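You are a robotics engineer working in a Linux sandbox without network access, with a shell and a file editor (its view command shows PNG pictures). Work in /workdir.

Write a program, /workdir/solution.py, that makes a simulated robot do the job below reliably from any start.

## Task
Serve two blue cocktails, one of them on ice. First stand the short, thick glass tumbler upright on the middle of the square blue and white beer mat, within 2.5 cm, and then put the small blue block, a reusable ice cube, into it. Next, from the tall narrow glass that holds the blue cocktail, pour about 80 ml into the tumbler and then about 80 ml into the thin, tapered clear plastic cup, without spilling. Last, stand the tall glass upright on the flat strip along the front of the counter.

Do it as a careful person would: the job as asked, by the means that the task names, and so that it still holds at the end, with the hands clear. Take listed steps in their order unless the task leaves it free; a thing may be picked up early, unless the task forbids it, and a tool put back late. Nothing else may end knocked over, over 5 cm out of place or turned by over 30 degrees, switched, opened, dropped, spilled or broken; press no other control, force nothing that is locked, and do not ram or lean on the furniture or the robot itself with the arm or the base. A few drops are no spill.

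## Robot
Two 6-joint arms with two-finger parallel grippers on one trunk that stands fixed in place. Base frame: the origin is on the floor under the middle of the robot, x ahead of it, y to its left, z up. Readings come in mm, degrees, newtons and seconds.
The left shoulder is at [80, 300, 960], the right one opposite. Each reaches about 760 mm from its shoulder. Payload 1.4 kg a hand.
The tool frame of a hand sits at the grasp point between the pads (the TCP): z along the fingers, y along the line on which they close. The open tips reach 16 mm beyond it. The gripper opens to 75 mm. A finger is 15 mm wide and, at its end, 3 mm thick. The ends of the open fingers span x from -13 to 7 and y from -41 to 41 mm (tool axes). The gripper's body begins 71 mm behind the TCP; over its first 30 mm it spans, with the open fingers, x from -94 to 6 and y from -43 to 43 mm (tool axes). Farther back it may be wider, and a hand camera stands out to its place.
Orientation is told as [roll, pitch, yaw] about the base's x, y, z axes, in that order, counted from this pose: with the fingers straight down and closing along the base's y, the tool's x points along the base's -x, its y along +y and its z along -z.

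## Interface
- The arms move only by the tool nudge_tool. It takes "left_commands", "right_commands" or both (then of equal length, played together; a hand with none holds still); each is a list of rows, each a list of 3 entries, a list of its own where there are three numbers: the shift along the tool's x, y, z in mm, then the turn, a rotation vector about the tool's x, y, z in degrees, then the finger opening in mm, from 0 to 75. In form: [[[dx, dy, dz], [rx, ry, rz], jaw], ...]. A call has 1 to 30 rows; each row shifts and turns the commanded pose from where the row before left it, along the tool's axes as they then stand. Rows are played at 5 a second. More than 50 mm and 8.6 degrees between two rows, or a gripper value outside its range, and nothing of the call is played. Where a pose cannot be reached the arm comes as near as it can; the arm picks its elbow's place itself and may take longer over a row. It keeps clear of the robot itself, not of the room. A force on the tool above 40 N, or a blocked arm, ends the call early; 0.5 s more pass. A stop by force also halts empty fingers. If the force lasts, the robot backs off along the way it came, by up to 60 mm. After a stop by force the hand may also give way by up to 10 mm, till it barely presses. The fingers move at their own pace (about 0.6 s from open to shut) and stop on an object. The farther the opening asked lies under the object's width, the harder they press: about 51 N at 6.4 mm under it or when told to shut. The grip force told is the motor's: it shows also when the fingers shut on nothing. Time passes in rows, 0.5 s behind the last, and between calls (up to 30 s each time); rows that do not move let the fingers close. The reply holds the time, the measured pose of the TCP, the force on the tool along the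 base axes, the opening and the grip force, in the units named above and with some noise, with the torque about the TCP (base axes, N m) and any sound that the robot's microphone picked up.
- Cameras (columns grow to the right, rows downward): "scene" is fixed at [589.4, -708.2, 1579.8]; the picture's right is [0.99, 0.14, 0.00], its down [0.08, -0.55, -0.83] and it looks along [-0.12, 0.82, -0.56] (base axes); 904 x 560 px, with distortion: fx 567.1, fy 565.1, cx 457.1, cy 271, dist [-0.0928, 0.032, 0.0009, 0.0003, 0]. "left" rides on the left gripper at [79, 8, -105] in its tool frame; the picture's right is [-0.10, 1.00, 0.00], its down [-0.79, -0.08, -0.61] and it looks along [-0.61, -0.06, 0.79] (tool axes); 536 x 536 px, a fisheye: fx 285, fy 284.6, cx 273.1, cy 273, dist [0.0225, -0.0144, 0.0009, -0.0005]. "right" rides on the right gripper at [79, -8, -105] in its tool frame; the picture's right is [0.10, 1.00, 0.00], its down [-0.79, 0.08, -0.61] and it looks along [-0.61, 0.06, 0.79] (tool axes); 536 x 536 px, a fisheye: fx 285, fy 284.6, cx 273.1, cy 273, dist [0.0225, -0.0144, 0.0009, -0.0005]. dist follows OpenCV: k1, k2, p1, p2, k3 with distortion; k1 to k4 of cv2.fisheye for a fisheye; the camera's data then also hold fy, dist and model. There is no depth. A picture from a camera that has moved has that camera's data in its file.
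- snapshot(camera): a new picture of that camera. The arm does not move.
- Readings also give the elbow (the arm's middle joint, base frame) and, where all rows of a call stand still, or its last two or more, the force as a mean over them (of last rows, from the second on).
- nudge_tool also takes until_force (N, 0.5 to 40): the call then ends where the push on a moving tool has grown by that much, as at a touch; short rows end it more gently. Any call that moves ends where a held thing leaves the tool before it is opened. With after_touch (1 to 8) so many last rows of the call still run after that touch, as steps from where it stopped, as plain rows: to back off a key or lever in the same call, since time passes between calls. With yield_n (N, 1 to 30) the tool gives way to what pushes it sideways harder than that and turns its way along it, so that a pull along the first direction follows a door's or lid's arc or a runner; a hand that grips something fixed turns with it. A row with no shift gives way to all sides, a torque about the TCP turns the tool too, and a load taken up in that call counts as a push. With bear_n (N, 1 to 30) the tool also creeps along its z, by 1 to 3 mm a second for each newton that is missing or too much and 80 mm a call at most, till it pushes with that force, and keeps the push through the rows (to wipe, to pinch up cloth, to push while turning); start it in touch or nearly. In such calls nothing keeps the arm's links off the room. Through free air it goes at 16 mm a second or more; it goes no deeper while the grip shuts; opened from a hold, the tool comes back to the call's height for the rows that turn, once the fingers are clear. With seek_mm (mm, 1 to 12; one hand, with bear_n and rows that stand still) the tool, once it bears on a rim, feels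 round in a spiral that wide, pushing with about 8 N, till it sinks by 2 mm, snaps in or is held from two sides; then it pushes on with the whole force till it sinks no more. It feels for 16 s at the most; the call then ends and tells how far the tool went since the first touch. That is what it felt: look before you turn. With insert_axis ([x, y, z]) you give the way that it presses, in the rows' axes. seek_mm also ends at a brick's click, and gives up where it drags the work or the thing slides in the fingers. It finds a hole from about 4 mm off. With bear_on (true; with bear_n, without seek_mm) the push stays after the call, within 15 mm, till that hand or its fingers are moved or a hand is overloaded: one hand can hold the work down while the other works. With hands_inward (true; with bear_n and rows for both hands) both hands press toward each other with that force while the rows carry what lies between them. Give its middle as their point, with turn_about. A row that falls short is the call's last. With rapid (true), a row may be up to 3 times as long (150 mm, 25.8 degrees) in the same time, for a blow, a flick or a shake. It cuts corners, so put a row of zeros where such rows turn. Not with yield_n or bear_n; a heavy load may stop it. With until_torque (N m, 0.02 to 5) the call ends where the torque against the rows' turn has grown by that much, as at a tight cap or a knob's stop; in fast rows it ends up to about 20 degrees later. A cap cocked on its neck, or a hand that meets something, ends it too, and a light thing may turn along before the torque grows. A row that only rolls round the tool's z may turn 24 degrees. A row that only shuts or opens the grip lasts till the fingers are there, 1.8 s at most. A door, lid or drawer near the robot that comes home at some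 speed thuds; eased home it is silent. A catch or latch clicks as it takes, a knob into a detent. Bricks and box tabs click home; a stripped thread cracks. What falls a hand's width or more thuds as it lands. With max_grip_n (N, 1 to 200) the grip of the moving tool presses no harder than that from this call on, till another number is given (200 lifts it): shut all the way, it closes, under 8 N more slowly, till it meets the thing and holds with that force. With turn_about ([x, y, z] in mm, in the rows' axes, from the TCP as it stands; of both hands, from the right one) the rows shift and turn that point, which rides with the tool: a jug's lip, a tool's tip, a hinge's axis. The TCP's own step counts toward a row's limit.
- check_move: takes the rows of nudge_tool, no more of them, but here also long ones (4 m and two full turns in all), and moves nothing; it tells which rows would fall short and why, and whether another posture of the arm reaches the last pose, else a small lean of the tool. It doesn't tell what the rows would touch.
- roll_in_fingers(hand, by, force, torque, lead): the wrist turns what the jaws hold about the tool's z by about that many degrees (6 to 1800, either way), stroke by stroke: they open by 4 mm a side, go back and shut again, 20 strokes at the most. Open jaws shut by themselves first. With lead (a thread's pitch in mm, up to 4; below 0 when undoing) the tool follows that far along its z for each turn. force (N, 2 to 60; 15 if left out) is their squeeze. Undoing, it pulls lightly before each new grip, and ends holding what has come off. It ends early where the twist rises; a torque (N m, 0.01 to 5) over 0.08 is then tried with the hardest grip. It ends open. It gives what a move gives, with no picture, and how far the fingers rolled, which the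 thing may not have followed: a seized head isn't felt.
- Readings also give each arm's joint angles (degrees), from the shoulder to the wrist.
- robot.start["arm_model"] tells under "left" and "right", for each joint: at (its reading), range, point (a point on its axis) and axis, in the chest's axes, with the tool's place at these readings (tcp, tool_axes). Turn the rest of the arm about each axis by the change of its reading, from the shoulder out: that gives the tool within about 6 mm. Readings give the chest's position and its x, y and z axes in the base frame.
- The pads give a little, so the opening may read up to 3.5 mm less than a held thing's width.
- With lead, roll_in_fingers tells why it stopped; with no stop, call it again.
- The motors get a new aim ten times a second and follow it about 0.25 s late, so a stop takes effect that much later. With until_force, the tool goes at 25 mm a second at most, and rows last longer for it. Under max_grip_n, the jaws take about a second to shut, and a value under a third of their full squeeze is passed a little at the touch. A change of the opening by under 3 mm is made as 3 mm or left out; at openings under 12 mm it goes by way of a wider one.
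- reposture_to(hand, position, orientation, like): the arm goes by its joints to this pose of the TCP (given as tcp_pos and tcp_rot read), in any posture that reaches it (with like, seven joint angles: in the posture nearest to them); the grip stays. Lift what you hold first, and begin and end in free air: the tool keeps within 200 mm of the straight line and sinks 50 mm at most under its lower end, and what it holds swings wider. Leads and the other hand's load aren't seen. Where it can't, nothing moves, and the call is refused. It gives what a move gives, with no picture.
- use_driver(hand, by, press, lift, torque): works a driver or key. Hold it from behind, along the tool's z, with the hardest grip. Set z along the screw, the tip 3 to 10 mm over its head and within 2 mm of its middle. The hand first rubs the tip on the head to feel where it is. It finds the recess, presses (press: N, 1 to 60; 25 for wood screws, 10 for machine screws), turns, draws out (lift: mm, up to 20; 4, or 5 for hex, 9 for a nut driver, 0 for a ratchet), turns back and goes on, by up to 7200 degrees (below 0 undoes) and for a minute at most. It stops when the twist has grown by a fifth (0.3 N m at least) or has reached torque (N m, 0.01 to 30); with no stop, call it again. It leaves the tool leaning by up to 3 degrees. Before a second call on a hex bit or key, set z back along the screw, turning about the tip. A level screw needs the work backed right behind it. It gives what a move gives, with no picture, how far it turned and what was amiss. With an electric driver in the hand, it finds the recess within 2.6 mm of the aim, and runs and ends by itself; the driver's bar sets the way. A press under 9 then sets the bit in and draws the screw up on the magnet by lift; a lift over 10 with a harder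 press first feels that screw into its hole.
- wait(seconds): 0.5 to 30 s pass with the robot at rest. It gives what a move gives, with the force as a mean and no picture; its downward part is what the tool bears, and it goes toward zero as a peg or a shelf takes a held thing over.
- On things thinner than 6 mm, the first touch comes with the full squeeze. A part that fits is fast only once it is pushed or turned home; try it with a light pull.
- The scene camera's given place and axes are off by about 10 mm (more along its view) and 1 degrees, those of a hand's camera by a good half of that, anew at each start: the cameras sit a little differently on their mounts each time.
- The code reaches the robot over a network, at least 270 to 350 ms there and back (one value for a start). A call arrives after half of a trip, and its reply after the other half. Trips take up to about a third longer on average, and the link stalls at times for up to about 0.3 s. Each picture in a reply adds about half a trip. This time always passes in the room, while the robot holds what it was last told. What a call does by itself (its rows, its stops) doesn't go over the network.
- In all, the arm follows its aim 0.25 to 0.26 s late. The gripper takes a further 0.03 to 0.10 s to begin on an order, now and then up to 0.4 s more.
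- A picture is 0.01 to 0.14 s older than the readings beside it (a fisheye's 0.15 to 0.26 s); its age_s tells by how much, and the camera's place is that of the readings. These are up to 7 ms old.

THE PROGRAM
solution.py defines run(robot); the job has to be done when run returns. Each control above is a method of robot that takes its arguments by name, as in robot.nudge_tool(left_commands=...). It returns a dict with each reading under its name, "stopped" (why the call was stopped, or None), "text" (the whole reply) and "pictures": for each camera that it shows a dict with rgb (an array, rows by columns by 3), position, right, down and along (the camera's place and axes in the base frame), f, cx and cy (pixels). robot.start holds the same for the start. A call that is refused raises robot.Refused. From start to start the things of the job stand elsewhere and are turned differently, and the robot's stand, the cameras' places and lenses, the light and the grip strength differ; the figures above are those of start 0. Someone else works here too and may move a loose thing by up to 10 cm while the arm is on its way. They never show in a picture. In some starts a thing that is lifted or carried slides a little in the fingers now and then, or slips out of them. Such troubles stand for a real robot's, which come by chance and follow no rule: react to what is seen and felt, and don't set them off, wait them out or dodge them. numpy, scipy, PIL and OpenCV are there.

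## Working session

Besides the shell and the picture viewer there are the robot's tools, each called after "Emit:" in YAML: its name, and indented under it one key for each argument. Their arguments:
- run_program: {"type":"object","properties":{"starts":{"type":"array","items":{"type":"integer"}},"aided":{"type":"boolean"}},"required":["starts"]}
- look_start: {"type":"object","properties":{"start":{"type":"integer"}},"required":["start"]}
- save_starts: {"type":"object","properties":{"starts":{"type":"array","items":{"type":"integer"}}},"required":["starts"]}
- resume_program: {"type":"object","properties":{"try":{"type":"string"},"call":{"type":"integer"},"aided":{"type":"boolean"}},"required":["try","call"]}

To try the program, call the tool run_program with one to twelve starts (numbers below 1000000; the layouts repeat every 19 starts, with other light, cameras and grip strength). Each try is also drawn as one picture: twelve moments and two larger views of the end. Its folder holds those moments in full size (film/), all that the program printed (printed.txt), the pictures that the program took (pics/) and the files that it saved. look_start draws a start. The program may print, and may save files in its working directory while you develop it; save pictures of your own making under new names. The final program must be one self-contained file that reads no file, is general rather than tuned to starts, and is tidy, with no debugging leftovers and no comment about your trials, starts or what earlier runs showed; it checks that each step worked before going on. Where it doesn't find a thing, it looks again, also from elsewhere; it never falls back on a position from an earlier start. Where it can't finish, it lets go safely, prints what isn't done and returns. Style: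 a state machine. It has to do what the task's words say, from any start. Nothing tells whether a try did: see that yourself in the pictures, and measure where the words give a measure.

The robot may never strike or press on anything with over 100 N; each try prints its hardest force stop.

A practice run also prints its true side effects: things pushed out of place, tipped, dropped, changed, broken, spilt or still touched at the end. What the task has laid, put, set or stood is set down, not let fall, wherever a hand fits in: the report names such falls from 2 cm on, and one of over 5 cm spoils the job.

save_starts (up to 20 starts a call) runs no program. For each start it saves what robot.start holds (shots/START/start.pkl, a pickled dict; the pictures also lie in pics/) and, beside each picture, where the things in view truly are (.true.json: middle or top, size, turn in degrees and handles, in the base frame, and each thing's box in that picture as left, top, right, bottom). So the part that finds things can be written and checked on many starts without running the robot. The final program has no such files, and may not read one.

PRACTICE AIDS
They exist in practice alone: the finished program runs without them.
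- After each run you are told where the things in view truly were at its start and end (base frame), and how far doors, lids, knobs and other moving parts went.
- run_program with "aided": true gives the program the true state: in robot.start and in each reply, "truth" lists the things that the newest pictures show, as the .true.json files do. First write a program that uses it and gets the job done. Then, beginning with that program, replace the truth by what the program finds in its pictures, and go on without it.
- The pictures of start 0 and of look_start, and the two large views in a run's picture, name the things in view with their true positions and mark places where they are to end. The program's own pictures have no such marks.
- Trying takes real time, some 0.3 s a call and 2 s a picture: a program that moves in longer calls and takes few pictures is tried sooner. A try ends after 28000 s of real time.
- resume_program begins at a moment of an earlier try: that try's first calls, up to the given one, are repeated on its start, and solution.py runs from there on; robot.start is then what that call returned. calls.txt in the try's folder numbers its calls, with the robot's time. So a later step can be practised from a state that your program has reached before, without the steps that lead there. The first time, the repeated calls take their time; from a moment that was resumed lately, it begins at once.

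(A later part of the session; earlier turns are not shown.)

```bash
cd /workdir/dev; (P=1.6 python3 fuzz.py 300 400 > /tmp/o0 2>&1 & P=2.5 python3 fuzz.py 400 480 > /tmp/o1 2>&1; wait); grep -c FAIL /tmp/o0 /tmp/o1; cat /tmp/o0 /tmp/o1 | grep -v FAIL | cut -c1-300 | head -12; grep FAIL /tmp/o0 | cut -c1-170 | head -24; echo held at end; grep -E 'FAIL [0-9]+ \w+ (glass|cube|tumbler)' /tmp/o0 /tmp/o1 | cut -c1-200 | head
```

```text
/tmp/o0:21
/tmp/o1:79
3 307 FAIL 45 True None 0 {'tumbler': 81, 'cup': 49} events 9 setbacks 6 ['the right hand was stopped: blocked', 'the right hand was stopped: blocked']
11 315 FAIL 65 True None 0 {'tumbler': 47, 'cup': 71} events 11 setbacks 8 ['the right hand was stopped: blocked', 'the right hand was stopped: blocked']
5 328 FAIL 55 True None 0 {'tumbler': 78, 'cup': 104} events 11 setbacks 7 ['the glass slipped out', 'the right hand was stopped: blocked']
7 330 FAIL 27 False None 0 {'tumbler': 0, 'cup': 0} events 4 setbacks 10 ['no room can be made with the cube', 'no room can be made with the cube']
15 338 FAIL 34 True None 0 {'tumbler': 0, 'cup': 0} events 10 setbacks 10 ['the glass slipped out', 'the right hand was stopped: blocked']
17 340 FAIL 63 True None 0 {'tumbler': 82, 'cup': 100} events 9 setbacks 5 ['the right hand was stopped: blocked', 'the fingers missed the glass']
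4 346 FAIL 27 False None 0 {'tumbler': 0, 'cup': 0} events 1 setbacks 10 ['no room can be made with the cube', 'no room can be made with the cube']
9 351 FAIL 59 True None 0 {'tumbler': 77, 'cup': 79} events 11 setbacks 10 ['the fingers missed the glass', 'the fingers missed the glass']
10 352 FAIL 71 True None 0 {'tumbler': 80, 'cup': 99} events 11 setbacks 8 ['the right hand was stopped: blocked', 'the right hand was stopped: blocked']
11 353 FAIL 49 True None 0 {'tumbler': 78, 'cup': 79} events 12 setbacks 10 ['the right hand was stopped: blocked', 'the fingers missed the glass']
12 354 FAIL 80 True None 0 {'tumbler': 80, 'cup': 77} events 12 setbacks 9 ['the right hand was stopped: blocked', 'the glass slipped out']
15 357 FAIL 50 True None 0 {'tumbler': 76, 'cup': 71} events 9 setbacks 10 ['the right hand was stopped: blocked', 'the glass slipped out']
1 362 FAIL 45 True None 0 {'tumbler': 77, 'cup': 102} events 3 setbacks 4 ["the glass can't be seen where it sto", 'the right hand was stopped: blocked']
3 364 FAIL 49 True None 0 {'tumbler': 74, 'cup': 0} events 17 setbacks 10 ['the glass slipped out', 'the right hand was stopped: blocked']
4 365 FAIL 24 False None 0 {'tumbler': 0, 'cup': 0} events 2 setbacks 10 ['no room can be made with the cube', 'no room can be made with the cube']
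7 368 FAIL 27 False None 0 {'tumbler': 0, 'cup': 0} events 1 setbacks 10 ['no room can be made with the cube', 'no room can be made with the cube']
16 377 FAIL 27 False None 0 {'tumbler': 0, 'cup': 0} events 2 setbacks 10 ['no room can be made with the cube', 'no room can be made with the cube']
0 380 FAIL 46 True None 0 {'tumbler': 80, 'cup': 47} events 9 setbacks 11 ['the right hand was stopped: blocked', 'the glass slipped out']
8 388 FAIL 54 True None 0 {'tumbler': 81, 'cup': 80} events 15 setbacks 10 ['the right hand was stopped: blocked', 'the fingers missed the glass']
13 393 FAIL 50 True None 0 {'tumbler': 79, 'cup': 102} events 10 setbacks 7 ['the glass slipped out', 'the left hand was stopped: blocked']
0 399 FAIL 27 False None 0 {'tumbler': 0, 'cup': 0} events 1 setbacks 10 ['no room can be made with the cube', 'no room can be made with the cube']
held at end
```

```bash
cd /workdir && python3 - <<'E'
def sub(f,a,b):
    s=open(f).read(); assert s.count(a)==1,(f,a,s.count(a)); open(f,'w').write(s.replace(a,b))
sub('src/k_job.py','''            self.lag = np.clip(hand.load.tilt(self.tipped) - brimming_tilt(volume), -3, 7)
''','''            lag = np.clip(hand.load.tilt(self.tipped) - brimming_tilt(volume), -3, 7)
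            self.lag = lag if self.volume - volume > 6 else max(lag, self.lag)
''')
sub('dev/fuzz.py',"[:1500],ev","[-700:],ev")
sub('dev/fuzz.py',"print(n),f(j))","print(n,*([round(S['V']),round(j.volume or 0),round(j.lag,1)] if n in('tip_glass','stand_glass') else [])),f(j))")
E
cd dev; for s in 362 307 340; do V=1 P=1.6 python3 fuzz.py $s $((s+1)) | cut -c1-900; done
```

```text
1 362 FAIL 45 True None 0 {'tumbler': 77, 'cup': 102} events 3 setbacks 4 ["the glass can't be seen where it sto", 'the right hand was stopped: blocked']
auge_glass; stand_glass 200 0 1.8;   ! stop; Setback: the right hand was stopped: blocked; recover; aim_pour; gauge_glass; tip_glass 200 199 1.8; gauge_glass; aim_pour; gauge_glass; tip_glass 154 152 2.1; gauge_glass; aim_pour; gauge_glass; tip_glass 123 122 2.6; gauge_glass; aim_pour; gauge_glass; tip_glass 69 68 2.5;   ! slip glass; Setback: the glass slipped out; recover; survey; take_glass; Setback: the glass can't be seen where it stood; recover; survey; take_glass;   ! stop; Setback: the right hand was stopped: blocked; recover; gauge_glass; aim_pour; gauge_glass; stand_glass 69 69 5.6; take_glass; aim_pour; gauge_glass; tip_glass 69 73 5.6; gauge_glass; stand_glass 21 20 2.3; finish;  ['stop', 'slip glass', 'stop'] {'mat': array([560., -88., 900., -93.]), 'cube': array([560., -88., 900., -47.]), 'glass': array([ 531., -330.,  900.,   36.]), 'tumbler': array([560., -88., 900., -54.
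he fingers missed the glass; recover; take_glass;   ! stop; Setback: the right hand was stopped: blocked; recover; take_glass; aim_pour; gauge_glass; tip_glass 200 199 1.8; gauge_glass; aim_pour; gauge_glass;   ! slid glass; stand_glass 153 153 2.5;   ! slid glass; take_glass; aim_pour; gauge_glass; tip_glass 153 152 2.5; gauge_glass; aim_pour; gauge_glass; tip_glass 119 120 2.2; gauge_glass;   ! slid glass; aim_pour; gauge_glass; tip_glass 70 73 2.1;   ! stop; Setback: the right hand was stopped: blocked; recover; gauge_glass;   ! stop; Setback: the right hand was stopped: blocked; recover; gauge_glass; aim_pour; gauge_glass; tip_glass 70 72 2.1; gauge_glass; stand_glass 44 41 2.1; finish;  ['stop', 'miss', 'miss', 'stop', 'slid glass', 'slid glass', 'slid glass', 'stop', 'stop'] {'mat': array([ 598., -153.,  900., -112.]), 'cube': array([ 598., -153.,  900., -167.]), 'glass': array([ 5
17 340 FAIL 63 True None 0 {'tumbler': 82, 'cup': 100} events 9 setbacks 5 ['the right hand was stopped: blocked', 'the fingers missed the glass']
118 118 2.4; gauge_glass; aim_pour; gauge_glass; stand_glass 67 71 3.0; take_glass; aim_pour; gauge_glass; tip_glass 67 68 3.0;   ! slip glass; Setback: the glass slipped out; recover; survey; take_glass; gauge_glass;   ! slid glass; aim_pour; gauge_glass; stand_glass 67 67 6.4;   ! moved; take_glass; aim_pour; gauge_glass; tip_glass 67 70 6.4;   ! slip glass; Setback: the glass slipped out; recover;   ! stop; Setback: the right hand was stopped: blocked; recover; survey; take_glass; gauge_glass;   ! slid glass; aim_pour; gauge_glass; stand_glass 18 46 6.4; take_glass;   ! miss; Setback: the fingers missed the glass; recover; take_glass; aim_pour; gauge_glass; stand_glass 18 19 6.4; finish;  ['moved glass', 'stop', 'slip glass', 'slid glass',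 'moved', 'slip glass', 'stop', 'slid glass', 'miss'] {'mat': array([ 435., -233.,  900., -106.]), 'cube': array([ 435., -233.,  900., -123.]), 'gla
```

```bash
cd /workdir && dev/mk.sh e6
```

```text
(no output)
```

Emit:
run_program:
  starts: [2014,2015,2016,2018,2019,2021,2023,2025,2027,2028,2030,2031]
  aided: true

```text
start 2014: the program ran to its end; ended at 649 s after 254 calls; force stops 0; side effects: none; picture: runs/013_start2014/film.png
truly, at the start (base frame, mm): tumbler middle [488.0, 273.0, 946.0], turned -110.0 degrees; beer mat middle [515.0, -81.0, 901.0], turned 162.0 degrees; small block middle [526.0, 64.0, 922.0], turned 73.0 degrees; tall glass middle [598.0, -195.0, 975.0], turned -97.0 degrees; plastic cup middle [700.0, -205.0, 933.0], turned -90.0 degrees; counter front strip top [510.0, 200.0, 900.0], turned -90.0 degrees; third lane key middle [403.0, 286.0, 775.0], slid to -0.0 (shut 0.0, open 5.0); fifth lane key middle [403.0, -205.0, 775.0], slid to -0.0 (shut 0.0, open 5.0); sixth lane key middle [403.0, -448.0, 775.0], slid to -0.0 (shut 0.0, open 5.0); second lane key middle [403.0, 521.0, 775.0], slid to -0.0 (shut 0.0, open 5.0); fourth lane key middle [403.0, 43.0, 775.0], slid to -0.0 (shut 0.0, open 5.0); fifth cup carrier middle [701.0, -205.0, 886.0], slid to 334.8 (shut 0.0, open 335.0)
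truly, at the end (base frame, mm): tumbler middle [512.0, -87.0, 948.0], turned 178.0 degrees; beer mat middle [515.0, -81.0, 901.0], turned 161.0 degrees; small block middle [512.0, -88.0, 936.0], turned 50.0 degrees; tall glass middle [551.0, -299.0, 975.0], turned -131.0 degrees; plastic cup middle [700.0, -203.0, 933.0], turned -90.0 degrees; counter front strip top [510.0, 200.0, 900.0], turned -90.0 degrees; sixth lane key middle [403.0, -448.0, 775.0], slid to -0.0 (shut 0.0, open 5.0); fifth lane key middle [403.0, -205.0, 775.0], slid to -0.0 (shut 0.0, open 5.0)
truly, parts that move: third lane key slides from 0 (shut) to 5 (open) mm: -0 at the start, -0 to -0 on the way, -0 at the end; fifth lane key slides from 0 (shut) to 5 (open) mm: -0 at the start, -0 to -0 on the way, -0 at the end; sixth lane key slides from 0 (shut) to 5 (open) mm: -0 at the start, -0 to -0 on the way, -0 at the end; second lane key slides from 0 (shut) to 5 (open) mm: -0 at the start, -0 to -0 on the way, -0 at the end; fourth lane key slides from 0 (shut) to 5 (open) mm: -0 at the start, -0 to -0 on the way, -0 at the end; fifth cup carrier slides from 0 (shut) to 335 (open) mm: 334.8 at the start, 334.8 to 334.8 on the way, 334.8 at the end; fourth cup carrier slides from 0 (shut) to 319 (open) mm: 0 at the start, 0 to 0 on the way, 0 at the end; first lane key slides from 0 (shut) to 5 (open) mm: -0 at the start, -0 to -0 on the way, -0 at the end
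Setback: the cup can't be found
Setback: the cup can't be found

start 2015: the program ran to its end; ended at 315 s after 138 calls; force stops 0; side effects: none; picture: runs/013_start2015/film.png
truly, at the start (base frame, mm): tumbler middle [538.0, 125.0, 946.0], turned -54.0 degrees; beer mat middle [560.0, -88.0, 901.0], turned -93.0 degrees; small block middle [466.0, -113.0, 922.0], turned -47.0 degrees; tall glass middle [478.0, -308.0, 975.0], turned 36.0 degrees; plastic cup middle [700.0, -255.0, 933.0], turned -90.0 degrees; counter front strip top [510.0, 150.0, 900.0], turned -90.0 degrees; fifth lane key middle [403.0, -255.0, 775.0], slid to -0.0 (shut 0.0, open 5.0); third lane key middle [403.0, 236.0, 775.0], slid to -0.0 (shut 0.0, open 5.0); second lane key middle [403.0, 471.0, 775.0], slid to -0.0 (shut 0.0, open 5.0); fourth lane key middle [403.0, -7.0, 775.0], slid to -0.0 (shut 0.0, open 5.0); sixth lane key middle [403.0, -498.0, 775.0], slid to -0.0 (shut 0.0, open 5.0); fifth cup carrier middle [701.0, -255.0, 886.0], slid to 334.8 (shut 0.0, open 335.0); first lane key middle [403.0, 712.0, 775.0], slid to -0.0 (shut 0.0, open 5.0)
truly, at the end (base frame, mm): tumbler middle [560.0, -88.0, 948.0], turned -12.0 degrees; beer mat middle [560.0, -88.0, 901.0], turned -93.0 degrees; small block middle [560.0, -88.0, 936.0], turned -69.0 degrees; tall glass middle [531.0, -329.0, 975.0], turned 18.0 degrees; plastic cup middle [701.0, -253.0, 933.0], turned -91.0 degrees; counter front strip top [510.0, 150.0, 900.0], turned -90.0 degrees; fifth lane key middle [403.0, -255.0, 775.0], slid to -0.0 (shut 0.0, open 5.0); sixth lane key middle [403.0, -498.0, 775.0], slid to -0.0 (shut 0.0, open 5.0); fifth cup carrier middle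 [701.0, -255.0, 886.0], slid to 334.8 (shut 0.0, open 335.0)
truly, parts that move: fifth lane key slides from 0 (shut) to 5 (open) mm: -0 at the start, -0 to -0 on the way, -0 at the end; third lane key slides from 0 (shut) to 5 (open) mm: -0 at the start, -0 to -0 on the way, -0 at the end; second lane key slides from 0 (shut) to 5 (open) mm: -0 at the start, -0 to -0 on the way, -0 at the end; fourth lane key slides from 0 (shut) to 5 (open) mm: -0 at the start, -0 to -0 on the way, -0 at the end; sixth lane key slides from 0 (shut) to 5 (open) mm: -0 at the start, -0 to -0 on the way, -0 at the end; fifth cup carrier slides from 0 (shut) to 335 (open) mm: 334.8 at the start, 334.8 to 334.8 on the way, 334.8 at the end; first lane key slides from 0 (shut) to 5 (open) mm: -0 at the start, -0 to -0 on the way, -0 at the end; sixth cup carrier slides from 0 (shut) to 377 (open) mm: 0 at the start, 0 to 0 on the way, 0 at the end

start 2016: the program ran to its end; ended at 313 s after 135 calls; force stops 0; side effects: none; picture: runs/013_start2016/film.png
truly, at the start (base frame, mm): tumbler middle [594.0, -20.0, 946.0], turned 172.0 degrees; beer mat middle [561.0, -169.0, 901.0], turned -99.0 degrees; small block middle [414.0, 22.0, 922.0], turned 89.0 degrees; tall glass middle [466.0, -213.0, 975.0], turned 96.0 degrees; plastic cup middle [700.0, -305.0, 933.0], turned -90.0 degrees; counter front strip top [510.0, 100.0, 900.0], turned -90.0 degrees; fifth lane key middle [403.0, -305.0, 775.0], slid to -0.0 (shut 0.0, open 5.0); third lane key middle [403.0, 186.0, 775.0], slid to -0.0 (shut 0.0, open 5.0); second lane key middle [403.0, 421.0, 775.0], slid to -0.0 (shut 0.0, open 5.0); fourth lane key middle [403.0, -57.0, 775.0], slid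 to -0.0 (shut 0.0, open 5.0); sixth lane key middle [403.0, -548.0, 775.0], slid to -0.0 (shut 0.0, open 5.0); first lane key middle [403.0, 662.0, 775.0], slid to -0.0 (shut 0.0, open 5.0); fifth cup carrier middle [701.0, -305.0, 886.0], slid to 334.8 (shut 0.0, open 335.0)
truly, at the end (base frame, mm): tumbler middle [574.0, -172.0, 948.0], turned 118.0 degrees; beer mat middle [561.0, -169.0, 901.0], turned -99.0 degrees; small block middle [574.0, -173.0, 936.0], turned 83.0 degrees; tall glass middle [530.0, -364.0, 975.0], turned 93.0 degrees; plastic cup middle [701.0, -303.0, 933.0], turned -89.0 degrees; counter front strip top [510.0, 100.0, 900.0], turned -90.0 degrees; fifth lane key middle [403.0, -305.0, 775.0], slid to -0.0 (shut 0.0, open 5.0); second lane key middle [403.0, 421.0, 775.0], slid to -0.0 (shut 0.0, open 5.0); sixth lane key middle [403.0, -548.0, 775.0], slid to -0.0 (shut 0.0, open 5.0); third lane key middle [403.0, 186.0, 775.0], slid to -0.0 (shut 0.0, open 5.0); first lane key middle [403.0, 662.0, 775.0], slid to -0.0 (shut 0.0, open 5.0); fifth cup carrier middle [701.0, -305.0, 886.0], slid to 334.8 (shut 0.0, open 335.0); fourth lane key middle [403.0, -57.0, 775.0], slid to -0.0 (shut 0.0, open 5.0)
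truly, parts that move: fifth lane key slides from 0 (shut) to 5 (open) mm: -0 at the start, -0 to -0 on the way, -0 at the end; third lane key slides from 0 (shut) to 5 (open) mm: -0 at the start, -0 to -0 on the way, -0 at the end; second lane key slides from 0 (shut) to 5 (open) mm: -0 at the start, -0 to -0 on the way, -0 at the end; fourth lane key slides from 0 (shut) to 5 (open) mm: -0 at the start, -0 to -0 on the way, -0 at the end; sixth lane key slides from 0 (shut) to 5 (open) mm: -0 at the start, -0 to -0 on the way, -0 at the end; first lane key slides from 0 (shut) to 5 (open) mm: -0 at the start, -0 to -0 on the way, -0 at the end; fifth cup carrier slides from 0 (shut) to 335 (open) mm: 334.8 at the start, 334.8 to 334.8 on the way, 334.8 at the end; sixth cup carrier slides from 0 (shut) to 377 (open) mm: 0 at the start, 0 to 0 on the way, 0 at the end

start 2018: the program ran to its end; ended at 326 s after 145 calls; force stops 0; side effects: none; picture: runs/013_start2018/film.png
truly, at the start (base frame, mm): tumbler middle [585.0, 71.0, 946.0], turned -19.0 degrees; beer mat middle [480.0, -211.0, 901.0], turned 4.0 degrees; small block middle [543.0, -113.0, 922.0], turned -67.0 degrees; tall glass middle [566.0, -443.0, 975.0], turned -123.0 degrees; plastic cup middle [700.0, -255.0, 933.0], turned -90.0 degrees; counter front strip top [510.0, 150.0, 900.0], turned -90.0 degrees; fifth lane key middle [403.0, -255.0, 775.0], slid to -0.0 (shut 0.0, open 5.0); third lane key middle [403.0, 236.0, 775.0], slid to -0.0 (shut 0.0, open 5.0); second lane key middle [403.0, 471.0, 775.0], slid to -0.0 (shut 0.0, open 5.0); sixth lane key middle [403.0, -498.0, 775.0], slid to -0.0 (shut 0.0, open 5.0); fourth lane key middle [403.0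, -7.0, 775.0], slid to -0.0 (shut 0.0, open 5.0); fifth cup carrier middle [701.0, -255.0, 886.0], slid to 334.8 (shut 0.0, open 335.0); first lane key middle [403.0, 712.0, 775.0], slid to -0.0 (shut 0.0, open 5.0)
truly, at the end (base frame, mm): tumbler middle [482.0, -210.0, 948.0], turned -37.0 degrees; beer mat middle [480.0, -211.0, 901.0], turned 4.0 degrees; small block middle [482.0, -209.0, 936.0], turned -78.0 degrees; tall glass middle [564.0, -93.0, 975.0], turned -151.0 degrees; plastic cup middle [700.0, -257.0, 933.0], turned -90.0 degrees; counter front strip top [510.0, 150.0, 900.0], turned -90.0 degrees; fifth lane key middle [403.0, -255.0, 775.0], slid to -0.0 (shut 0.0, open 5.0); sixth lane key middle [403.0, -498.0, 775.0], slid to -0.0 (shut 0.0, open 5.0); fifth cup carrier middle [701.0, -255.0, 886.0], slid to 334.8 (shut 0.0, open 335.0)
truly, parts that move: fifth lane key slides from 0 (shut) to 5 (open) mm: -0 at the start, -0 to -0 on the way, -0 at the end; third lane key slides from 0 (shut) to 5 (open) mm: -0 at the start, -0 to -0 on the way, -0 at the end; second lane key slides from 0 (shut) to 5 (open) mm: -0 at the start, -0 to -0 on the way, -0 at the end; sixth lane key slides from 0 (shut) to 5 (open) mm: -0 at the start, -0 to -0 on the way, -0 at the end; fourth lane key slides from 0 (shut) to 5 (open) mm: -0 at the start, -0 to -0 on the way, -0 at the end; fifth cup carrier slides from 0 (shut) to 335 (open) mm: 334.8 at the start, 334.8 to 334.8 on the way, 334.8 at the end; first lane key slides from 0 (shut) to 5 (open) mm: -0 at the start, -0 to -0 on the way, -0 at the end; fourth cup carrier slides from 0 (shut) to 319 (open) mm: 0 at the start, 0 to 0 on the way, 0 at the end

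start 2019: the program ran to its end; ended at 320 s after 137 calls; force stops 0; side effects: none; picture: runs/013_start2019/film.png
truly, at the start (base frame, mm): tumbler middle [589.0, 22.0, 946.0], turned 175.0 degrees; beer mat middle [449.0, -241.0, 901.0], turned 87.0 degrees; small block middle [454.0, -112.0, 922.0], turned -47.0 degrees; tall glass middle [621.0, -466.0, 975.0], turned 131.0 degrees; plastic cup middle [700.0, -305.0, 933.0], turned -90.0 degrees; counter front strip top [510.0, 100.0, 900.0], turned -90.0 degrees; fifth lane key middle [403.0, -305.0, 775.0], slid to -0.0 (shut 0.0, open 5.0); third lane key middle [403.0, 186.0, 775.0], slid to -0.0 (shut 0.0, open 5.0); second lane key middle [403.0, 421.0, 775.0], slid to -0.0 (shut 0.0, open 5.0); sixth lane key middle [403.0, -548.0, 775.0], slid to -0.0 (shut 0.0, open 5.0); fourth lane key middle [403.0, -57.0, 775.0], slid to -0.0 (shut 0.0, open 5.0); first lane key middle [403.0, 662.0, 775.0], slid to -0.0 (shut 0.0, open 5.0); fifth cup carrier middle [701.0, -305.0, 886.0], slid to 334.8 (shut 0.0, open 335.0)
truly, at the end (base frame, mm): tumbler middle [449.0, -243.0, 948.0], turned 170.0 degrees; beer mat middle [449.0, -241.0, 901.0], turned 86.0 degrees; small block middle [450.0, -243.0, 936.0], turned -81.0 degrees; tall glass middle [539.0, -385.0, 975.0], turned 152.0 degrees; plastic cup middle [701.0, -304.0, 933.0], turned -91.0 degrees; counter front strip top [510.0, 100.0, 900.0], turned -90.0 degrees; second lane key middle [403.0, 421.0, 775.0], slid to -0.0 (shut 0.0, open 5.0); fifth lane key middle [403.0, -305.0, 775.0], slid to -0.0 (shut 0.0, open 5.0); third lane key middle [403.0, 186.0, 775.0], slid to -0.0 (shut 0.0, open 5.0); sixth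 lane key middle [403.0, -548.0, 775.0], slid to -0.0 (shut 0.0, open 5.0); first lane key middle [403.0, 662.0, 775.0], slid to -0.0 (shut 0.0, open 5.0); fifth cup carrier middle [701.0, -305.0, 886.0], slid to 334.8 (shut 0.0, open 335.0); fourth lane key middle [403.0, -57.0, 775.0], slid to -0.0 (shut 0.0, open 5.0)
truly, parts that move: fifth lane key slides from 0 (shut) to 5 (open) mm: -0 at the start, -0 to -0 on the way, -0 at the end; third lane key slides from 0 (shut) to 5 (open) mm: -0 at the start, -0 to -0 on the way, -0 at the end; second lane key slides from 0 (shut) to 5 (open) mm: -0 at the start, -0 to -0 on the way, -0 at the end; sixth lane key slides from 0 (shut) to 5 (open) mm: -0 at the start, -0 to -0 on the way, -0 at the end; fourth lane key slides from 0 (shut) to 5 (open) mm: -0 at the start, -0 to -0 on the way, -0 at the end; first lane key slides from 0 (shut) to 5 (open) mm: -0 at the start, -0 to -0 on the way, -0 at the end; fifth cup carrier slides from 0 (shut) to 335 (open) mm: 334.8 at the start, 334.8 to 334.8 on the way, 334.8 at the end; fourth cup carrier slides from 0 (shut) to 319 (open) mm: 0 at the start, 0 to 0 on the way, 0 at the end

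start 2021: the program ran to its end; ended at 313 s after 139 calls; force stops 0; side effects: none; picture: runs/013_start2021/film.png
truly, at the start (base frame, mm): tumbler middle [541.0, 225.0, 946.0], turned 121.0 degrees; beer mat middle [491.0, -47.0, 901.0], turned -142.0 degrees; small block middle [433.0, 148.0, 922.0], turned 81.0 degrees; tall glass middle [508.0, -268.0, 975.0], turned -146.0 degrees; plastic cup middle [700.0, -205.0, 933.0], turned -90.0 degrees; counter front strip top [510.0, 200.0, 900.0], turned -90.0 degrees; third lane key middle [403.0, 286.0, 775.0], slid to -0.0 (shut 0.0, open 5.0); fifth lane key middle [403.0, -205.0, 775.0], slid to -0.0 (shut 0.0, open 5.0); sixth lane key middle [403.0, -448.0, 775.0], slid to -0.0 (shut 0.0, open 5.0); second lane key middle [403.0, 521.0, 775.0], slid to -0.0 (shut 0.0, open 5.0); fourth lane key middle [403.0, 43.0, 775.0], slid to -0.0 (shut 0.0, open 5.0); fifth cup carrier middle [701.0, -205.0, 886.0], slid to 334.8 (shut 0.0, open 335.0)
truly, at the end (base frame, mm): tumbler middle [484.0, -47.0, 948.0], turned 64.0 degrees; beer mat middle [491.0, -47.0, 901.0], turned -142.0 degrees; small block middle [485.0, -47.0, 936.0], turned 51.0 degrees; tall glass middle [511.0, -295.0, 975.0], turned -127.0 degrees; plastic cup middle [701.0, -203.0, 933.0], turned -90.0 degrees; counter front strip top [510.0, 200.0, 900.0], turned -90.0 degrees; sixth lane key middle [403.0, -448.0, 775.0], slid to -0.0 (shut 0.0, open 5.0); fifth lane key middle [403.0, -205.0, 775.0], slid to -0.0 (shut 0.0, open 5.0)
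truly, parts that move: third lane key slides from 0 (shut) to 5 (open) mm: -0 at the start, -0 to -0 on the way, -0 at the end; fifth lane key slides from 0 (shut) to 5 (open) mm: -0 at the start, -0 to -0 on the way, -0 at the end; sixth lane key slides from 0 (shut) to 5 (open) mm: -0 at the start, -0 to -0 on the way, -0 at the end; second lane key slides from 0 (shut) to 5 (open) mm: -0 at the start, -0 to -0 on the way, -0 at the end; fourth lane key slides from 0 (shut) to 5 (open) mm: -0 at the start, -0 to -0 on the way, -0 at the end; fifth cup carrier slides from 0 (shut) to 335 (open) mm: 334.8 at the start, 334.8 to 334.8 on the way, 334.8 at the end; sixth cup carrier slides from 0 (shut) to 377 (open) mm: 0 at the start, 0 to 0 on the way, 0 at the end

start 2023: the program ran to its end; ended at 352 s after 151 calls; force stops 0; side effects: none; picture: runs/013_start2023/film.png
truly, at the start (base frame, mm): tumbler middle [498.0, 126.0, 946.0], turned 1.0 degrees; beer mat middle [528.0, -72.0, 901.0], turned -103.0 degrees; small block middle [513.0, 22.0, 922.0], turned -4.0 degrees; tall glass middle [589.0, -229.0, 975.0], turned 127.0 degrees; plastic cup middle [700.0, -255.0, 933.0], turned -90.0 degrees; counter front strip top [510.0, 150.0, 900.0], turned -90.0 degrees; fifth lane key middle [403.0, -255.0, 775.0], slid to -0.0 (shut 0.0, open 5.0); third lane key middle [403.0, 236.0, 775.0], slid to -0.0 (shut 0.0, open 5.0); second lane key middle [403.0, 471.0, 775.0], slid to -0.0 (shut 0.0, open 5.0); sixth lane key middle [403.0, -498.0, 775.0], slid to -0.0 (shut 0.0, open 5.0); fourth lane key middle [403.0, -7.0, 775.0], slid to -0.0 (shut 0.0, open 5.0); fifth cup carrier middle [701.0, -255.0, 886.0], slid to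 334.8 (shut 0.0, open 335.0); first lane key middle [403.0, 712.0, 775.0], slid to -0.0 (shut 0.0, open 5.0)
truly, at the end (base frame, mm): tumbler middle [526.0, -75.0, 948.0], turned -23.0 degrees; beer mat middle [528.0, -72.0, 901.0], turned -103.0 degrees; small block middle [527.0, -76.0, 936.0], turned 52.0 degrees; tall glass middle [513.0, -211.0, 975.0], turned 144.0 degrees; plastic cup middle [702.0, -257.0, 933.0], turned -90.0 degrees; counter front strip top [510.0, 150.0, 900.0], turned -90.0 degrees; fifth lane key middle [403.0, -255.0, 775.0], slid to -0.0 (shut 0.0, open 5.0); sixth lane key middle [403.0, -498.0, 775.0], slid to -0.0 (shut 0.0, open 5.0); third lane key middle [403.0, 236.0, 775.0], slid to -0.0 (shut 0.0, open 5.0); fifth cup carrier middle [701.0, -255.0, 886.0], slid to 334.8 (shut 0.0, open 335.0)
truly, parts that move: fifth lane key slides from 0 (shut) to 5 (open) mm: -0 at the start, -0 to -0 on the way, -0 at the end; third lane key slides from 0 (shut) to 5 (open) mm: -0 at the start, -0 to -0 on the way, -0 at the end; second lane key slides from 0 (shut) to 5 (open) mm: -0 at the start, -0 to -0 on the way, -0 at the end; sixth lane key slides from 0 (shut) to 5 (open) mm: -0 at the start, -0 to -0 on the way, -0 at the end; fourth lane key slides from 0 (shut) to 5 (open) mm: -0 at the start, -0 to -0 on the way, -0 at the end; fifth cup carrier slides from 0 (shut) to 335 (open) mm: 334.8 at the start, 334.8 to 334.8 on the way, 334.8 at the end; first lane key slides from 0 (shut) to 5 (open) mm: -0 at the start, -0 to -0 on the way, -0 at the end; fourth cup carrier slides from 0 (shut) to 319 (open) mm: 0 at the start, 0 to 0 on the way, 0 at the end

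start 2025: the program ran to its end; ended at 356 s after 150 calls; force stops 0; side effects: none; picture: runs/013_start2025/film.png
truly, at the start (base frame, mm): tumbler middle [425.0, 164.0, 946.0], turned 15.0 degrees; beer mat middle [579.0, -35.0, 901.0], turned 162.0 degrees; small block middle [425.0, -79.0, 922.0], turned 69.0 degrees; tall glass middle [552.0, -323.0, 975.0], turned -142.0 degrees; plastic cup middle [650.0, -155.0, 933.0], turned -90.0 degrees; counter front strip top [460.0, 250.0, 900.0], turned -90.0 degrees; third lane key middle [353.0, 336.0, 775.0], slid to -0.0 (shut 0.0, open 5.0); sixth lane key middle [353.0, -398.0, 775.0], slid to -0.0 (shut 0.0, open 5.0); fourth lane key middle [353.0, 93.0, 775.0], slid to -0.0 (shut 0.0, open 5.0); second lane key middle [353.0, 571.0, 775.0], slid to -0.0 (shut 0.0, open 5.0); fifth lane key middle [353.0, -155.0, 775.0], slid to -0.0 (shut 0.0, open 5.0)
truly, at the end (base frame, mm): tumbler middle [583.0, -34.0, 948.0], turned 32.0 degrees; beer mat middle [579.0, -38.0, 901.0], turned 163.0 degrees; small block middle [583.0, -34.0, 936.0], turned 118.0 degrees; tall glass middle [516.0, -238.0, 975.0], turned -146.0 degrees; plastic cup middle [651.0, -153.0, 933.0], turned -91.0 degrees; counter front strip top [460.0, 250.0, 900.0], turned -90.0 degrees; sixth lane key middle [353.0, -398.0, 775.0], slid to -0.0 (shut 0.0, open 5.0); fifth lane key middle [353.0, -155.0, 775.0], slid to -0.0 (shut 0.0, open 5.0); fourth lane key middle [353.0, 93.0, 775.0], slid to -0.0 (shut 0.0, open 5.0); fifth cup carrier middle [651.0, -155.0, 886.0], slid to 334.8 (shut 0.0, open 335.0)
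truly, parts that move: third lane key slides from 0 (shut) to 5 (open) mm: -0 at the start, -0 to -0 on the way, -0 at the end; sixth lane key slides from 0 (shut) to 5 (open) mm: -0 at the start, -0 to -0 on the way, -0 at the end; fourth lane key slides from 0 (shut) to 5 (open) mm: -0 at the start, -0 to -0 on the way, -0 at the end; second lane key slides from 0 (shut) to 5 (open) mm: -0 at the start, -0 to -0 on the way, -0 at the end; fifth lane key slides from 0 (shut) to 5 (open) mm: -0 at the start, -0 to -0 on the way, -0 at the end; fifth cup carrier slides from 0 (shut) to 335 (open) mm: 334.8 at the start, 334.8 to 334.8 on the way, 334.8 at the end; fourth cup carrier slides from 0 (shut) to 319 (open) mm: 0 at the start, 0 to 0 on the way, 0 at the end; sixth cup carrier slides from 0 (shut) to 377 (open) mm: 0 at the start, 0 to 0 on the way, 0 at the end

start 2027: the program ran to its end; ended at 329 s after 139 calls; force stops 0; side effects: none; picture: runs/013_start2027/film.png
truly, at the start (base frame, mm): tumbler middle [594.0, 37.0, 946.0], turned -84.0 degrees; beer mat middle [457.0, -24.0, 901.0], turned 165.0 degrees; small block middle [427.0, 170.0, 922.0], turned 88.0 degrees; tall glass middle [606.0, -268.0, 975.0], turned -19.0 degrees; plastic cup middle [700.0, -105.0, 933.0], turned -90.0 degrees; counter front strip top [510.0, 300.0, 900.0], turned -90.0 degrees; sixth lane key middle [403.0, -348.0, 775.0], slid to -0.0 (shut 0.0, open 5.0); third lane key middle [403.0, 386.0, 775.0], slid to -0.0 (shut 0.0, open 5.0); fourth lane key middle [403.0, 143.0, 775.0], slid to -0.0 (shut 0.0, open 5.0); fifth lane key middle [403.0, -105.0, 775.0], slid to -0.0 (shut 0.0, open 5.0); second lane key middle [403.0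, 621.0, 775.0], slid to -0.0 (shut 0.0, open 5.0); fifth cup carrier middle [701.0, -105.0, 886.0], slid to 334.8 (shut 0.0, open 335.0)
truly, at the end (base frame, mm): tumbler middle [453.0, -25.0, 948.0], turned -104.0 degrees; beer mat middle [457.0, -24.0, 901.0], turned 165.0 degrees; small block middle [454.0, -25.0, 936.0], turned 51.0 degrees; tall glass middle [546.0, -238.0, 975.0], turned 8.0 degrees; plastic cup middle [700.0, -103.0, 933.0], turned -91.0 degrees; counter front strip top [510.0, 300.0, 900.0], turned -90.0 degrees; sixth lane key middle [403.0, -348.0, 775.0], slid to -0.0 (shut 0.0, open 5.0); fourth lane key middle [403.0, 143.0, 775.0], slid to -0.0 (shut 0.0, open 5.0); fifth lane key middle [403.0, -105.0, 775.0], slid to -0.0 (shut 0.0, open 5.0)
truly, parts that move: sixth lane key slides from 0 (shut) to 5 (open) mm: -0 at the start, -0 to -0 on the way, -0 at the end; third lane key slides from 0 (shut) to 5 (open) mm: -0 at the start, -0 to -0 on the way, -0 at the end; fourth lane key slides from 0 (shut) to 5 (open) mm: -0 at the start, -0 to -0 on the way, -0 at the end; fifth lane key slides from 0 (shut) to 5 (open) mm: -0 at the start, -0 to -0 on the way, -0 at the end; second lane key slides from 0 (shut) to 5 (open) mm: -0 at the start, -0 to -0 on the way, -0 at the end; fifth cup carrier slides from 0 (shut) to 335 (open) mm: 334.8 at the start, 334.8 to 334.8 on the way, 334.8 at the end; sixth cup carrier slides from 0 (shut) to 377 (open) mm: 0 at the start, 0 to 0 on the way, 0 at the end

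start 2028: the program ran to its end; ended at 448 s after 210 calls; force stops 0; side effects: none; picture: runs/013_start2028/film.png
truly, at the start (base frame, mm): tumbler middle [604.0, 99.0, 946.0], turned 27.0 degrees; beer mat middle [509.0, -51.0, 901.0], turned 177.0 degrees; small block middle [421.0, 172.0, 922.0], turned 21.0 degrees; tall glass middle [422.0, -181.0, 975.0], turned 113.0 degrees; plastic cup middle [700.0, -205.0, 933.0], turned -90.0 degrees; counter front strip top [510.0, 200.0, 900.0], turned -90.0 degrees; third lane key middle [403.0, 286.0, 775.0], slid to -0.0 (shut 0.0, open 5.0); fifth lane key middle [403.0, -205.0, 775.0], slid to -0.0 (shut 0.0, open 5.0); sixth lane key middle [403.0, -448.0, 775.0], slid to -0.0 (shut 0.0, open 5.0); second lane key middle [403.0, 521.0, 775.0], slid to -0.0 (shut 0.0, open 5.0); fourth lane key middle [403.0, 43.0, 775.0], slid to -0.0 (shut 0.0, open 5.0); fifth cup carrier middle [701.0, -205.0, 886.0], slid to 334.8 (shut 0.0, open 335.0)
truly, at the end (base frame, mm): tumbler middle [507.0, -53.0, 948.0], turned -20.0 degrees; beer mat middle [508.0, -52.0, 901.0], turned 178.0 degrees; small block middle [506.0, -52.0, 936.0], turned 49.0 degrees; tall glass middle [492.0, -175.0, 975.0], turned 142.0 degrees; plastic cup middle [702.0, -207.0, 933.0], turned -91.0 degrees; counter front strip top [510.0, 200.0, 900.0], turned -90.0 degrees; sixth lane key middle [403.0, -448.0, 775.0], slid to -0.0 (shut 0.0, open 5.0); fifth lane key middle [403.0, -205.0, 775.0], slid to -0.0 (shut 0.0, open 5.0)
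truly, parts that move: third lane key slides from 0 (shut) to 5 (open) mm: -0 at the start, -0 to -0 on the way, -0 at the end; fifth lane key slides from 0 (shut) to 5 (open) mm: -0 at the start, -0 to -0 on the way, -0 at the end; sixth lane key slides from 0 (shut) to 5 (open) mm: -0 at the start, -0 to -0 on the way, -0 at the end; second lane key slides from 0 (shut) to 5 (open) mm: -0 at the start, -0 to -0 on the way, -0 at the end; fourth lane key slides from 0 (shut) to 5 (open) mm: -0 at the start, -0 to -0 on the way, -0 at the end; fifth cup carrier slides from 0 (shut) to 335 (open) mm: 334.8 at the start, 334.8 to 334.8 on the way, 334.8 at the end; fourth cup carrier slides from 0 (shut) to 319 (open) mm: 0 at the start, 0 to 0 on the way, 0 at the end
Setback: the left hand was stopped: stopped in row 10 (left hand): the held thing left the tool; the commanded pose is now the measured one

start 2030: the program ran to its end; ended at 379 s after 168 calls; force stops 0; side effects: none; picture: runs/013_start2030/film.png
truly, at the start (base frame, mm): tumbler middle [602.0, 145.0, 946.0], turned -146.0 degrees; beer mat middle [458.0, -142.0, 901.0], turned -89.0 degrees; small block middle [498.0, 82.0, 922.0], turned 57.0 degrees; tall glass middle [600.0, -247.0, 975.0], turned -127.0 degrees; plastic cup middle [700.0, -105.0, 933.0], turned -90.0 degrees; counter front strip top [510.0, 300.0, 900.0], turned -90.0 degrees; sixth lane key middle [403.0, -348.0, 775.0], slid to -0.0 (shut 0.0, open 5.0); third lane key middle [403.0, 386.0, 775.0], slid to -0.0 (shut 0.0, open 5.0); fourth lane key middle [403.0, 143.0, 775.0], slid to -0.0 (shut 0.0, open 5.0); fifth lane key middle [403.0, -105.0, 775.0], slid to -0.0 (shut 0.0, open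 5.0); second lane key middle [403.0, 621.0, 775.0], slid to -0.0 (shut 0.0, open 5.0); fifth cup carrier middle [701.0, -105.0, 886.0], slid to 334.8 (shut 0.0, open 335.0)
truly, at the end (base frame, mm): tumbler middle [458.0, -145.0, 948.0], turned 161.0 degrees; beer mat middle [458.0, -142.0, 901.0], turned -89.0 degrees; tall glass middle [559.0, -241.0, 975.0], turned -139.0 degrees; plastic cup middle [700.0, -103.0, 933.0], turned -90.0 degrees; counter front strip top [510.0, 300.0, 900.0], turned -90.0 degrees; sixth lane key middle [403.0, -348.0, 775.0], slid to -0.0 (shut 0.0, open 5.0); fourth lane key middle [403.0, 143.0, 775.0], slid to -0.0 (shut 0.0, open 5.0); fifth lane key middle [403.0, -105.0, 775.0], slid to -0.0 (shut 0.0, open 5.0)
truly, parts that move: sixth lane key slides from 0 (shut) to 5 (open) mm: -0 at the start, -0 to -0 on the way, -0 at the end; third lane key slides from 0 (shut) to 5 (open) mm: -0 at the start, -0 to -0 on the way, -0 at the end; fourth lane key slides from 0 (shut) to 5 (open) mm: -0 at the start, -0 to -0 on the way, -0 at the end; fifth lane key slides from 0 (shut) to 5 (open) mm: -0 at the start, -0 to -0 on the way, -0 at the end; second lane key slides from 0 (shut) to 5 (open) mm: -0 at the start, -0 to -0 on the way, -0 at the end; fifth cup carrier slides from 0 (shut) to 335 (open) mm: 334.8 at the start, 334.8 to 334.8 on the way, 334.8 at the end; fourth cup carrier slides from 0 (shut) to 319 (open) mm: 0 at the start, 0 to 0 on the way, 0 at the end; sixth cup carrier slides from 0 (shut) to 377 (open) mm: 0 at the start, 0 to 0 on the way, 0 at the end
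Setback: the tumbler slipped out
Setback: the left hand was stopped: left hand out of reach, approached as far as the arm can

start 2031: the program ran to its end; ended at 361 s after 163 calls; force stops 0; side effects: none; picture: runs/013_start2031/film.png
truly, at the start (base frame, mm): tumbler middle [484.0, 73.0, 946.0], turned -66.0 degrees; beer mat middle [435.0, -233.0, 901.0], turned -106.0 degrees; small block middle [461.0, -112.0, 922.0], turned -123.0 degrees; tall glass middle [522.0, -380.0, 975.0], turned 81.0 degrees; plastic cup middle [700.0, -355.0, 933.0], turned -90.0 degrees; counter front strip top [510.0, 50.0, 900.0], turned -90.0 degrees; fifth lane key middle [403.0, -355.0, 775.0], slid to -0.0 (shut 0.0, open 5.0); second lane key middle [403.0, 371.0, 775.0], slid to -0.0 (shut 0.0, open 5.0); third lane key middle [403.0, 136.0, 775.0], slid to -0.0 (shut 0.0, open 5.0); fourth lane key middle [403.0, -107.0, 775.0], slid to -0.0 (shut 0.0, open 5.0); sixth lane key middle [403.0, -598.0, 775.0], slid to -0.0 (shut 0.0, open 5.0); first lane key middle [403.0, 612.0, 775.0], slid to -0.0 (shut 0.0, open 5.0); fifth cup carrier middle [701.0, -355.0, 886.0], slid to 334.8 (shut 0.0, open 335.0)
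truly, at the end (base frame, mm): tumbler middle [435.0, -235.0, 948.0], turned -34.0 degrees; beer mat middle [435.0, -233.0, 901.0], turned -106.0 degrees; small block middle [436.0, -236.0, 936.0], turned -80.0 degrees; tall glass middle [506.0, -415.0, 975.0], turned 64.0 degrees; plastic cup middle [701.0, -353.0, 933.0], turned -90.0 degrees; counter front strip top [510.0, 50.0, 900.0], turned -90.0 degrees; fifth lane key middle [403.0, -355.0, 775.0], slid to -0.0 (shut 0.0, open 5.0); sixth lane key middle [403.0, -598.0, 775.0], slid to -0.0 (shut 0.0, open 5.0); third lane key middle [403.0, 136.0, 775.0], slid to -0.0 (shut 0.0, open 5.0); fourth lane key middle [403.0, -107.0, 775.0], slid to -0.0 (shut 0.0, open 5.0); fifth cup carrier middle [701.0, -355.0, 886.0], slid to 334.8 (shut 0.0, open 335.0)
truly, parts that move: fifth lane key slides from 0 (shut) to 5 (open) mm: -0 at the start, -0 to -0 on the way, -0 at the end; second lane key slides from 0 (shut) to 5 (open) mm: -0 at the start, -0 to -0 on the way, -0 at the end; third lane key slides from 0 (shut) to 5 (open) mm: -0 at the start, -0 to -0 on the way, -0 at the end; fourth lane key slides from 0 (shut) to 5 (open) mm: -0 at the start, -0 to -0 on the way, -0 at the end; sixth lane key slides from 0 (shut) to 5 (open) mm: -0 at the start, -0 to -0 on the way, -0 at the end; first lane key slides from 0 (shut) to 5 (open) mm: -0 at the start, -0 to -0 on the way, -0 at the end; fifth cup carrier slides from 0 (shut) to 335 (open) mm: 334.8 at the start, 334.8 to 334.8 on the way, 334.8 at the end; sixth cup carrier slides from 0 (shut) to 377 (open) mm: 0 at the start, 0 to 0 on the way, 0 at the end
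Setback: the right hand was stopped: stopped in row 8 (right hand): the held thing left the tool; the commanded pose is now the measured one
```

```bash
cd /workdir && dev/notes.sh 'SETBACK|END|TRUTH moved' runs/013* | cut -c1-120; python3 dev/tcup8.py 0 2>/dev/null | head -0; sed -i "s#R=sorted(glob.glob('runs/011\*')+glob.glob('runs/009\*'))\[k::2\]#R=sys.argv[2:] or sorted(glob.glob('runs/01[123]*')+glob.glob('runs/009*'))[k::2]#; s#r\['n'\]<80#r['n']<150#" dev/tcup8.py; python3 dev/tcup8.py 0 runs/013_start2014; python3 dev/tcup7.py 013_start2014 | cut -c1-150
```

```text
### runs/013_start2014
#44 t126 SETBACK the cup can't be found
#77 t223 SETBACK the cup can't be found
#254 t648 END {'tumbler': (81.76), 'cup': (83.38)} 42.82
### runs/013_start2015
#28 t57 TRUTH moved tumbler [537. 124. 947.] -> [529. 126. 947.]
#138 t315 END {'tumbler': (73.41), 'cup': (81.05)} 40.09
### runs/013_start2016
#135 t312 END {'tumbler': (87.06), 'cup': (80.20)} 35.26
### runs/013_start2018
#145 t325 END {'tumbler': (82.73), 'cup': (73.72)} 46.16
### runs/013_start2019
#137 t319 END {'tumbler': (80.36), 'cup': (76.25)} 46.16
### runs/013_start2021
#139 t312 END {'tumbler': (80.23), 'cup': (73.06)} 45.55
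### runs/013_start2023
#151 t351 END {'tumbler': (84.69), 'cup': (81.08)} 26.83
### runs/013_start2025
#150 t355 END {'tumbler': (82.40), 'cup': (85.65)} 30.43
### runs/013_start2027
#139 t328 END {'tumbler': (78.58), 'cup': (75.77)} 34.65
### runs/013_start2028
#34 t68 SETBACK the left hand was stopped: stopped in row 10 (left hand): the held thing left the tool; the commanded po
#210 t448 END {'tumbler': (92.14), 'cup': (90.92)} 15.11
### runs/013_start2030
#28 t64 SETBACK the tumbler slipped out
#30 t68 TRUTH moved tumbler [596. 148. 959.] -> [585. 149. 977.]
#31 t70 TRUTH moved tumbler [585. 149. 977.] -> [545. 159. 946.]
#32 t71 SETBACK the left hand was stopped: left hand out of reach, approached as far as the arm can
#168 t378 END {'tumbler': (78.71), 'cup': (74.47)} 49.19
### runs/013_start2031
#34 t71 TRUTH moved small block [461. -112. 922.] -> [460. -121. 922.]
#35 t72 SETBACK the right hand was stopped: stopped in row 8 (right hand): the held thing left the tool; the commanded p
#163 t360 END {'tumbler': (83.52), 'cup': (74.93)} 44.94
013_start2014 7:0/37 10:0/43 12:0/26 15:70/60 18:0/40 20:0/45 22:0/37 24:0/42 27:0/29 30:0/38 33:0/38 35:0/31 38:0/34 41:0/32 44:0/37 49:63/34 52:0/43 54:0/46 56:0/42 57:0/0 60:0/36 63:0/39 66:0/30 68:0/0 71:0/43 74:0/35 77:0/31 82:88/28 3.5s
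7 right d 388 slope 34 [[303.  93.]] [('0.34', array([-17.,  23.,   2.]))] [('0.34', array([-72.,  -0.,   1.])), ('0.34', array([-73.,  -1.,   2.]))]
12 left d 400 slope 13 [[142. 243.]] [] [('0.35', array([-85.,  59., -21.])), ('0.24', array([-115.,   64.,   -9.]))]
15 right d 290 slope 35 [[430.  61.]] [('0.67', array([ 3., -1.,  3.]))] [('0.69', array([ 3., -1.,  3.])), ('0.67', array([ 3., -1.,  3.]))]
22 left d 379 slope 19 [[ 26. 141.]] [('0.39', array([-13.,  18., -26.]))] [('0.35', array([ 27., 107., -19.])), ('0.32', array([  6., 115., -13.]))]
33 right d 396 slope 17 [[379. 282.]] [('0.39', array([-29.,   5., -20.]))] [('0.37', array([-85.,  -3., -13.])), ('0.36', array([-83.,  -3., -14.]))]
41 right d 443 slope 20 [[408. 291.]] [] [('0.31', array([-83.,  -1.,  -9.])), ('0.30', array([-93., -35., -16.]))]
49 right d 215 slope 32 [[340.  67.]] [('0.65', array([17.,  2., -8.]))] [('0.60', array([-8., -2.,  8.])), ('0.38', array([ 16.,   3., -20.]))]
68 right d 415 slope 19 [[200. 214.]] [] [('0.21', array([-66.,  -9.,  11.]))]
74 right d 417 slope 18 [[410. 285.]] [] [('0.36', array([-78., -35.,  -5.])), ('0.29', array([-78., -17.,  -1.]))]
82 right d 204 slope 31 [[368.  75.]] [('0.88', array([ 2., -0., -1.]))] [('0.88', array([ 2., -0., -1.])), ('0.88', array([ 2., -0., -1.]))]
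```

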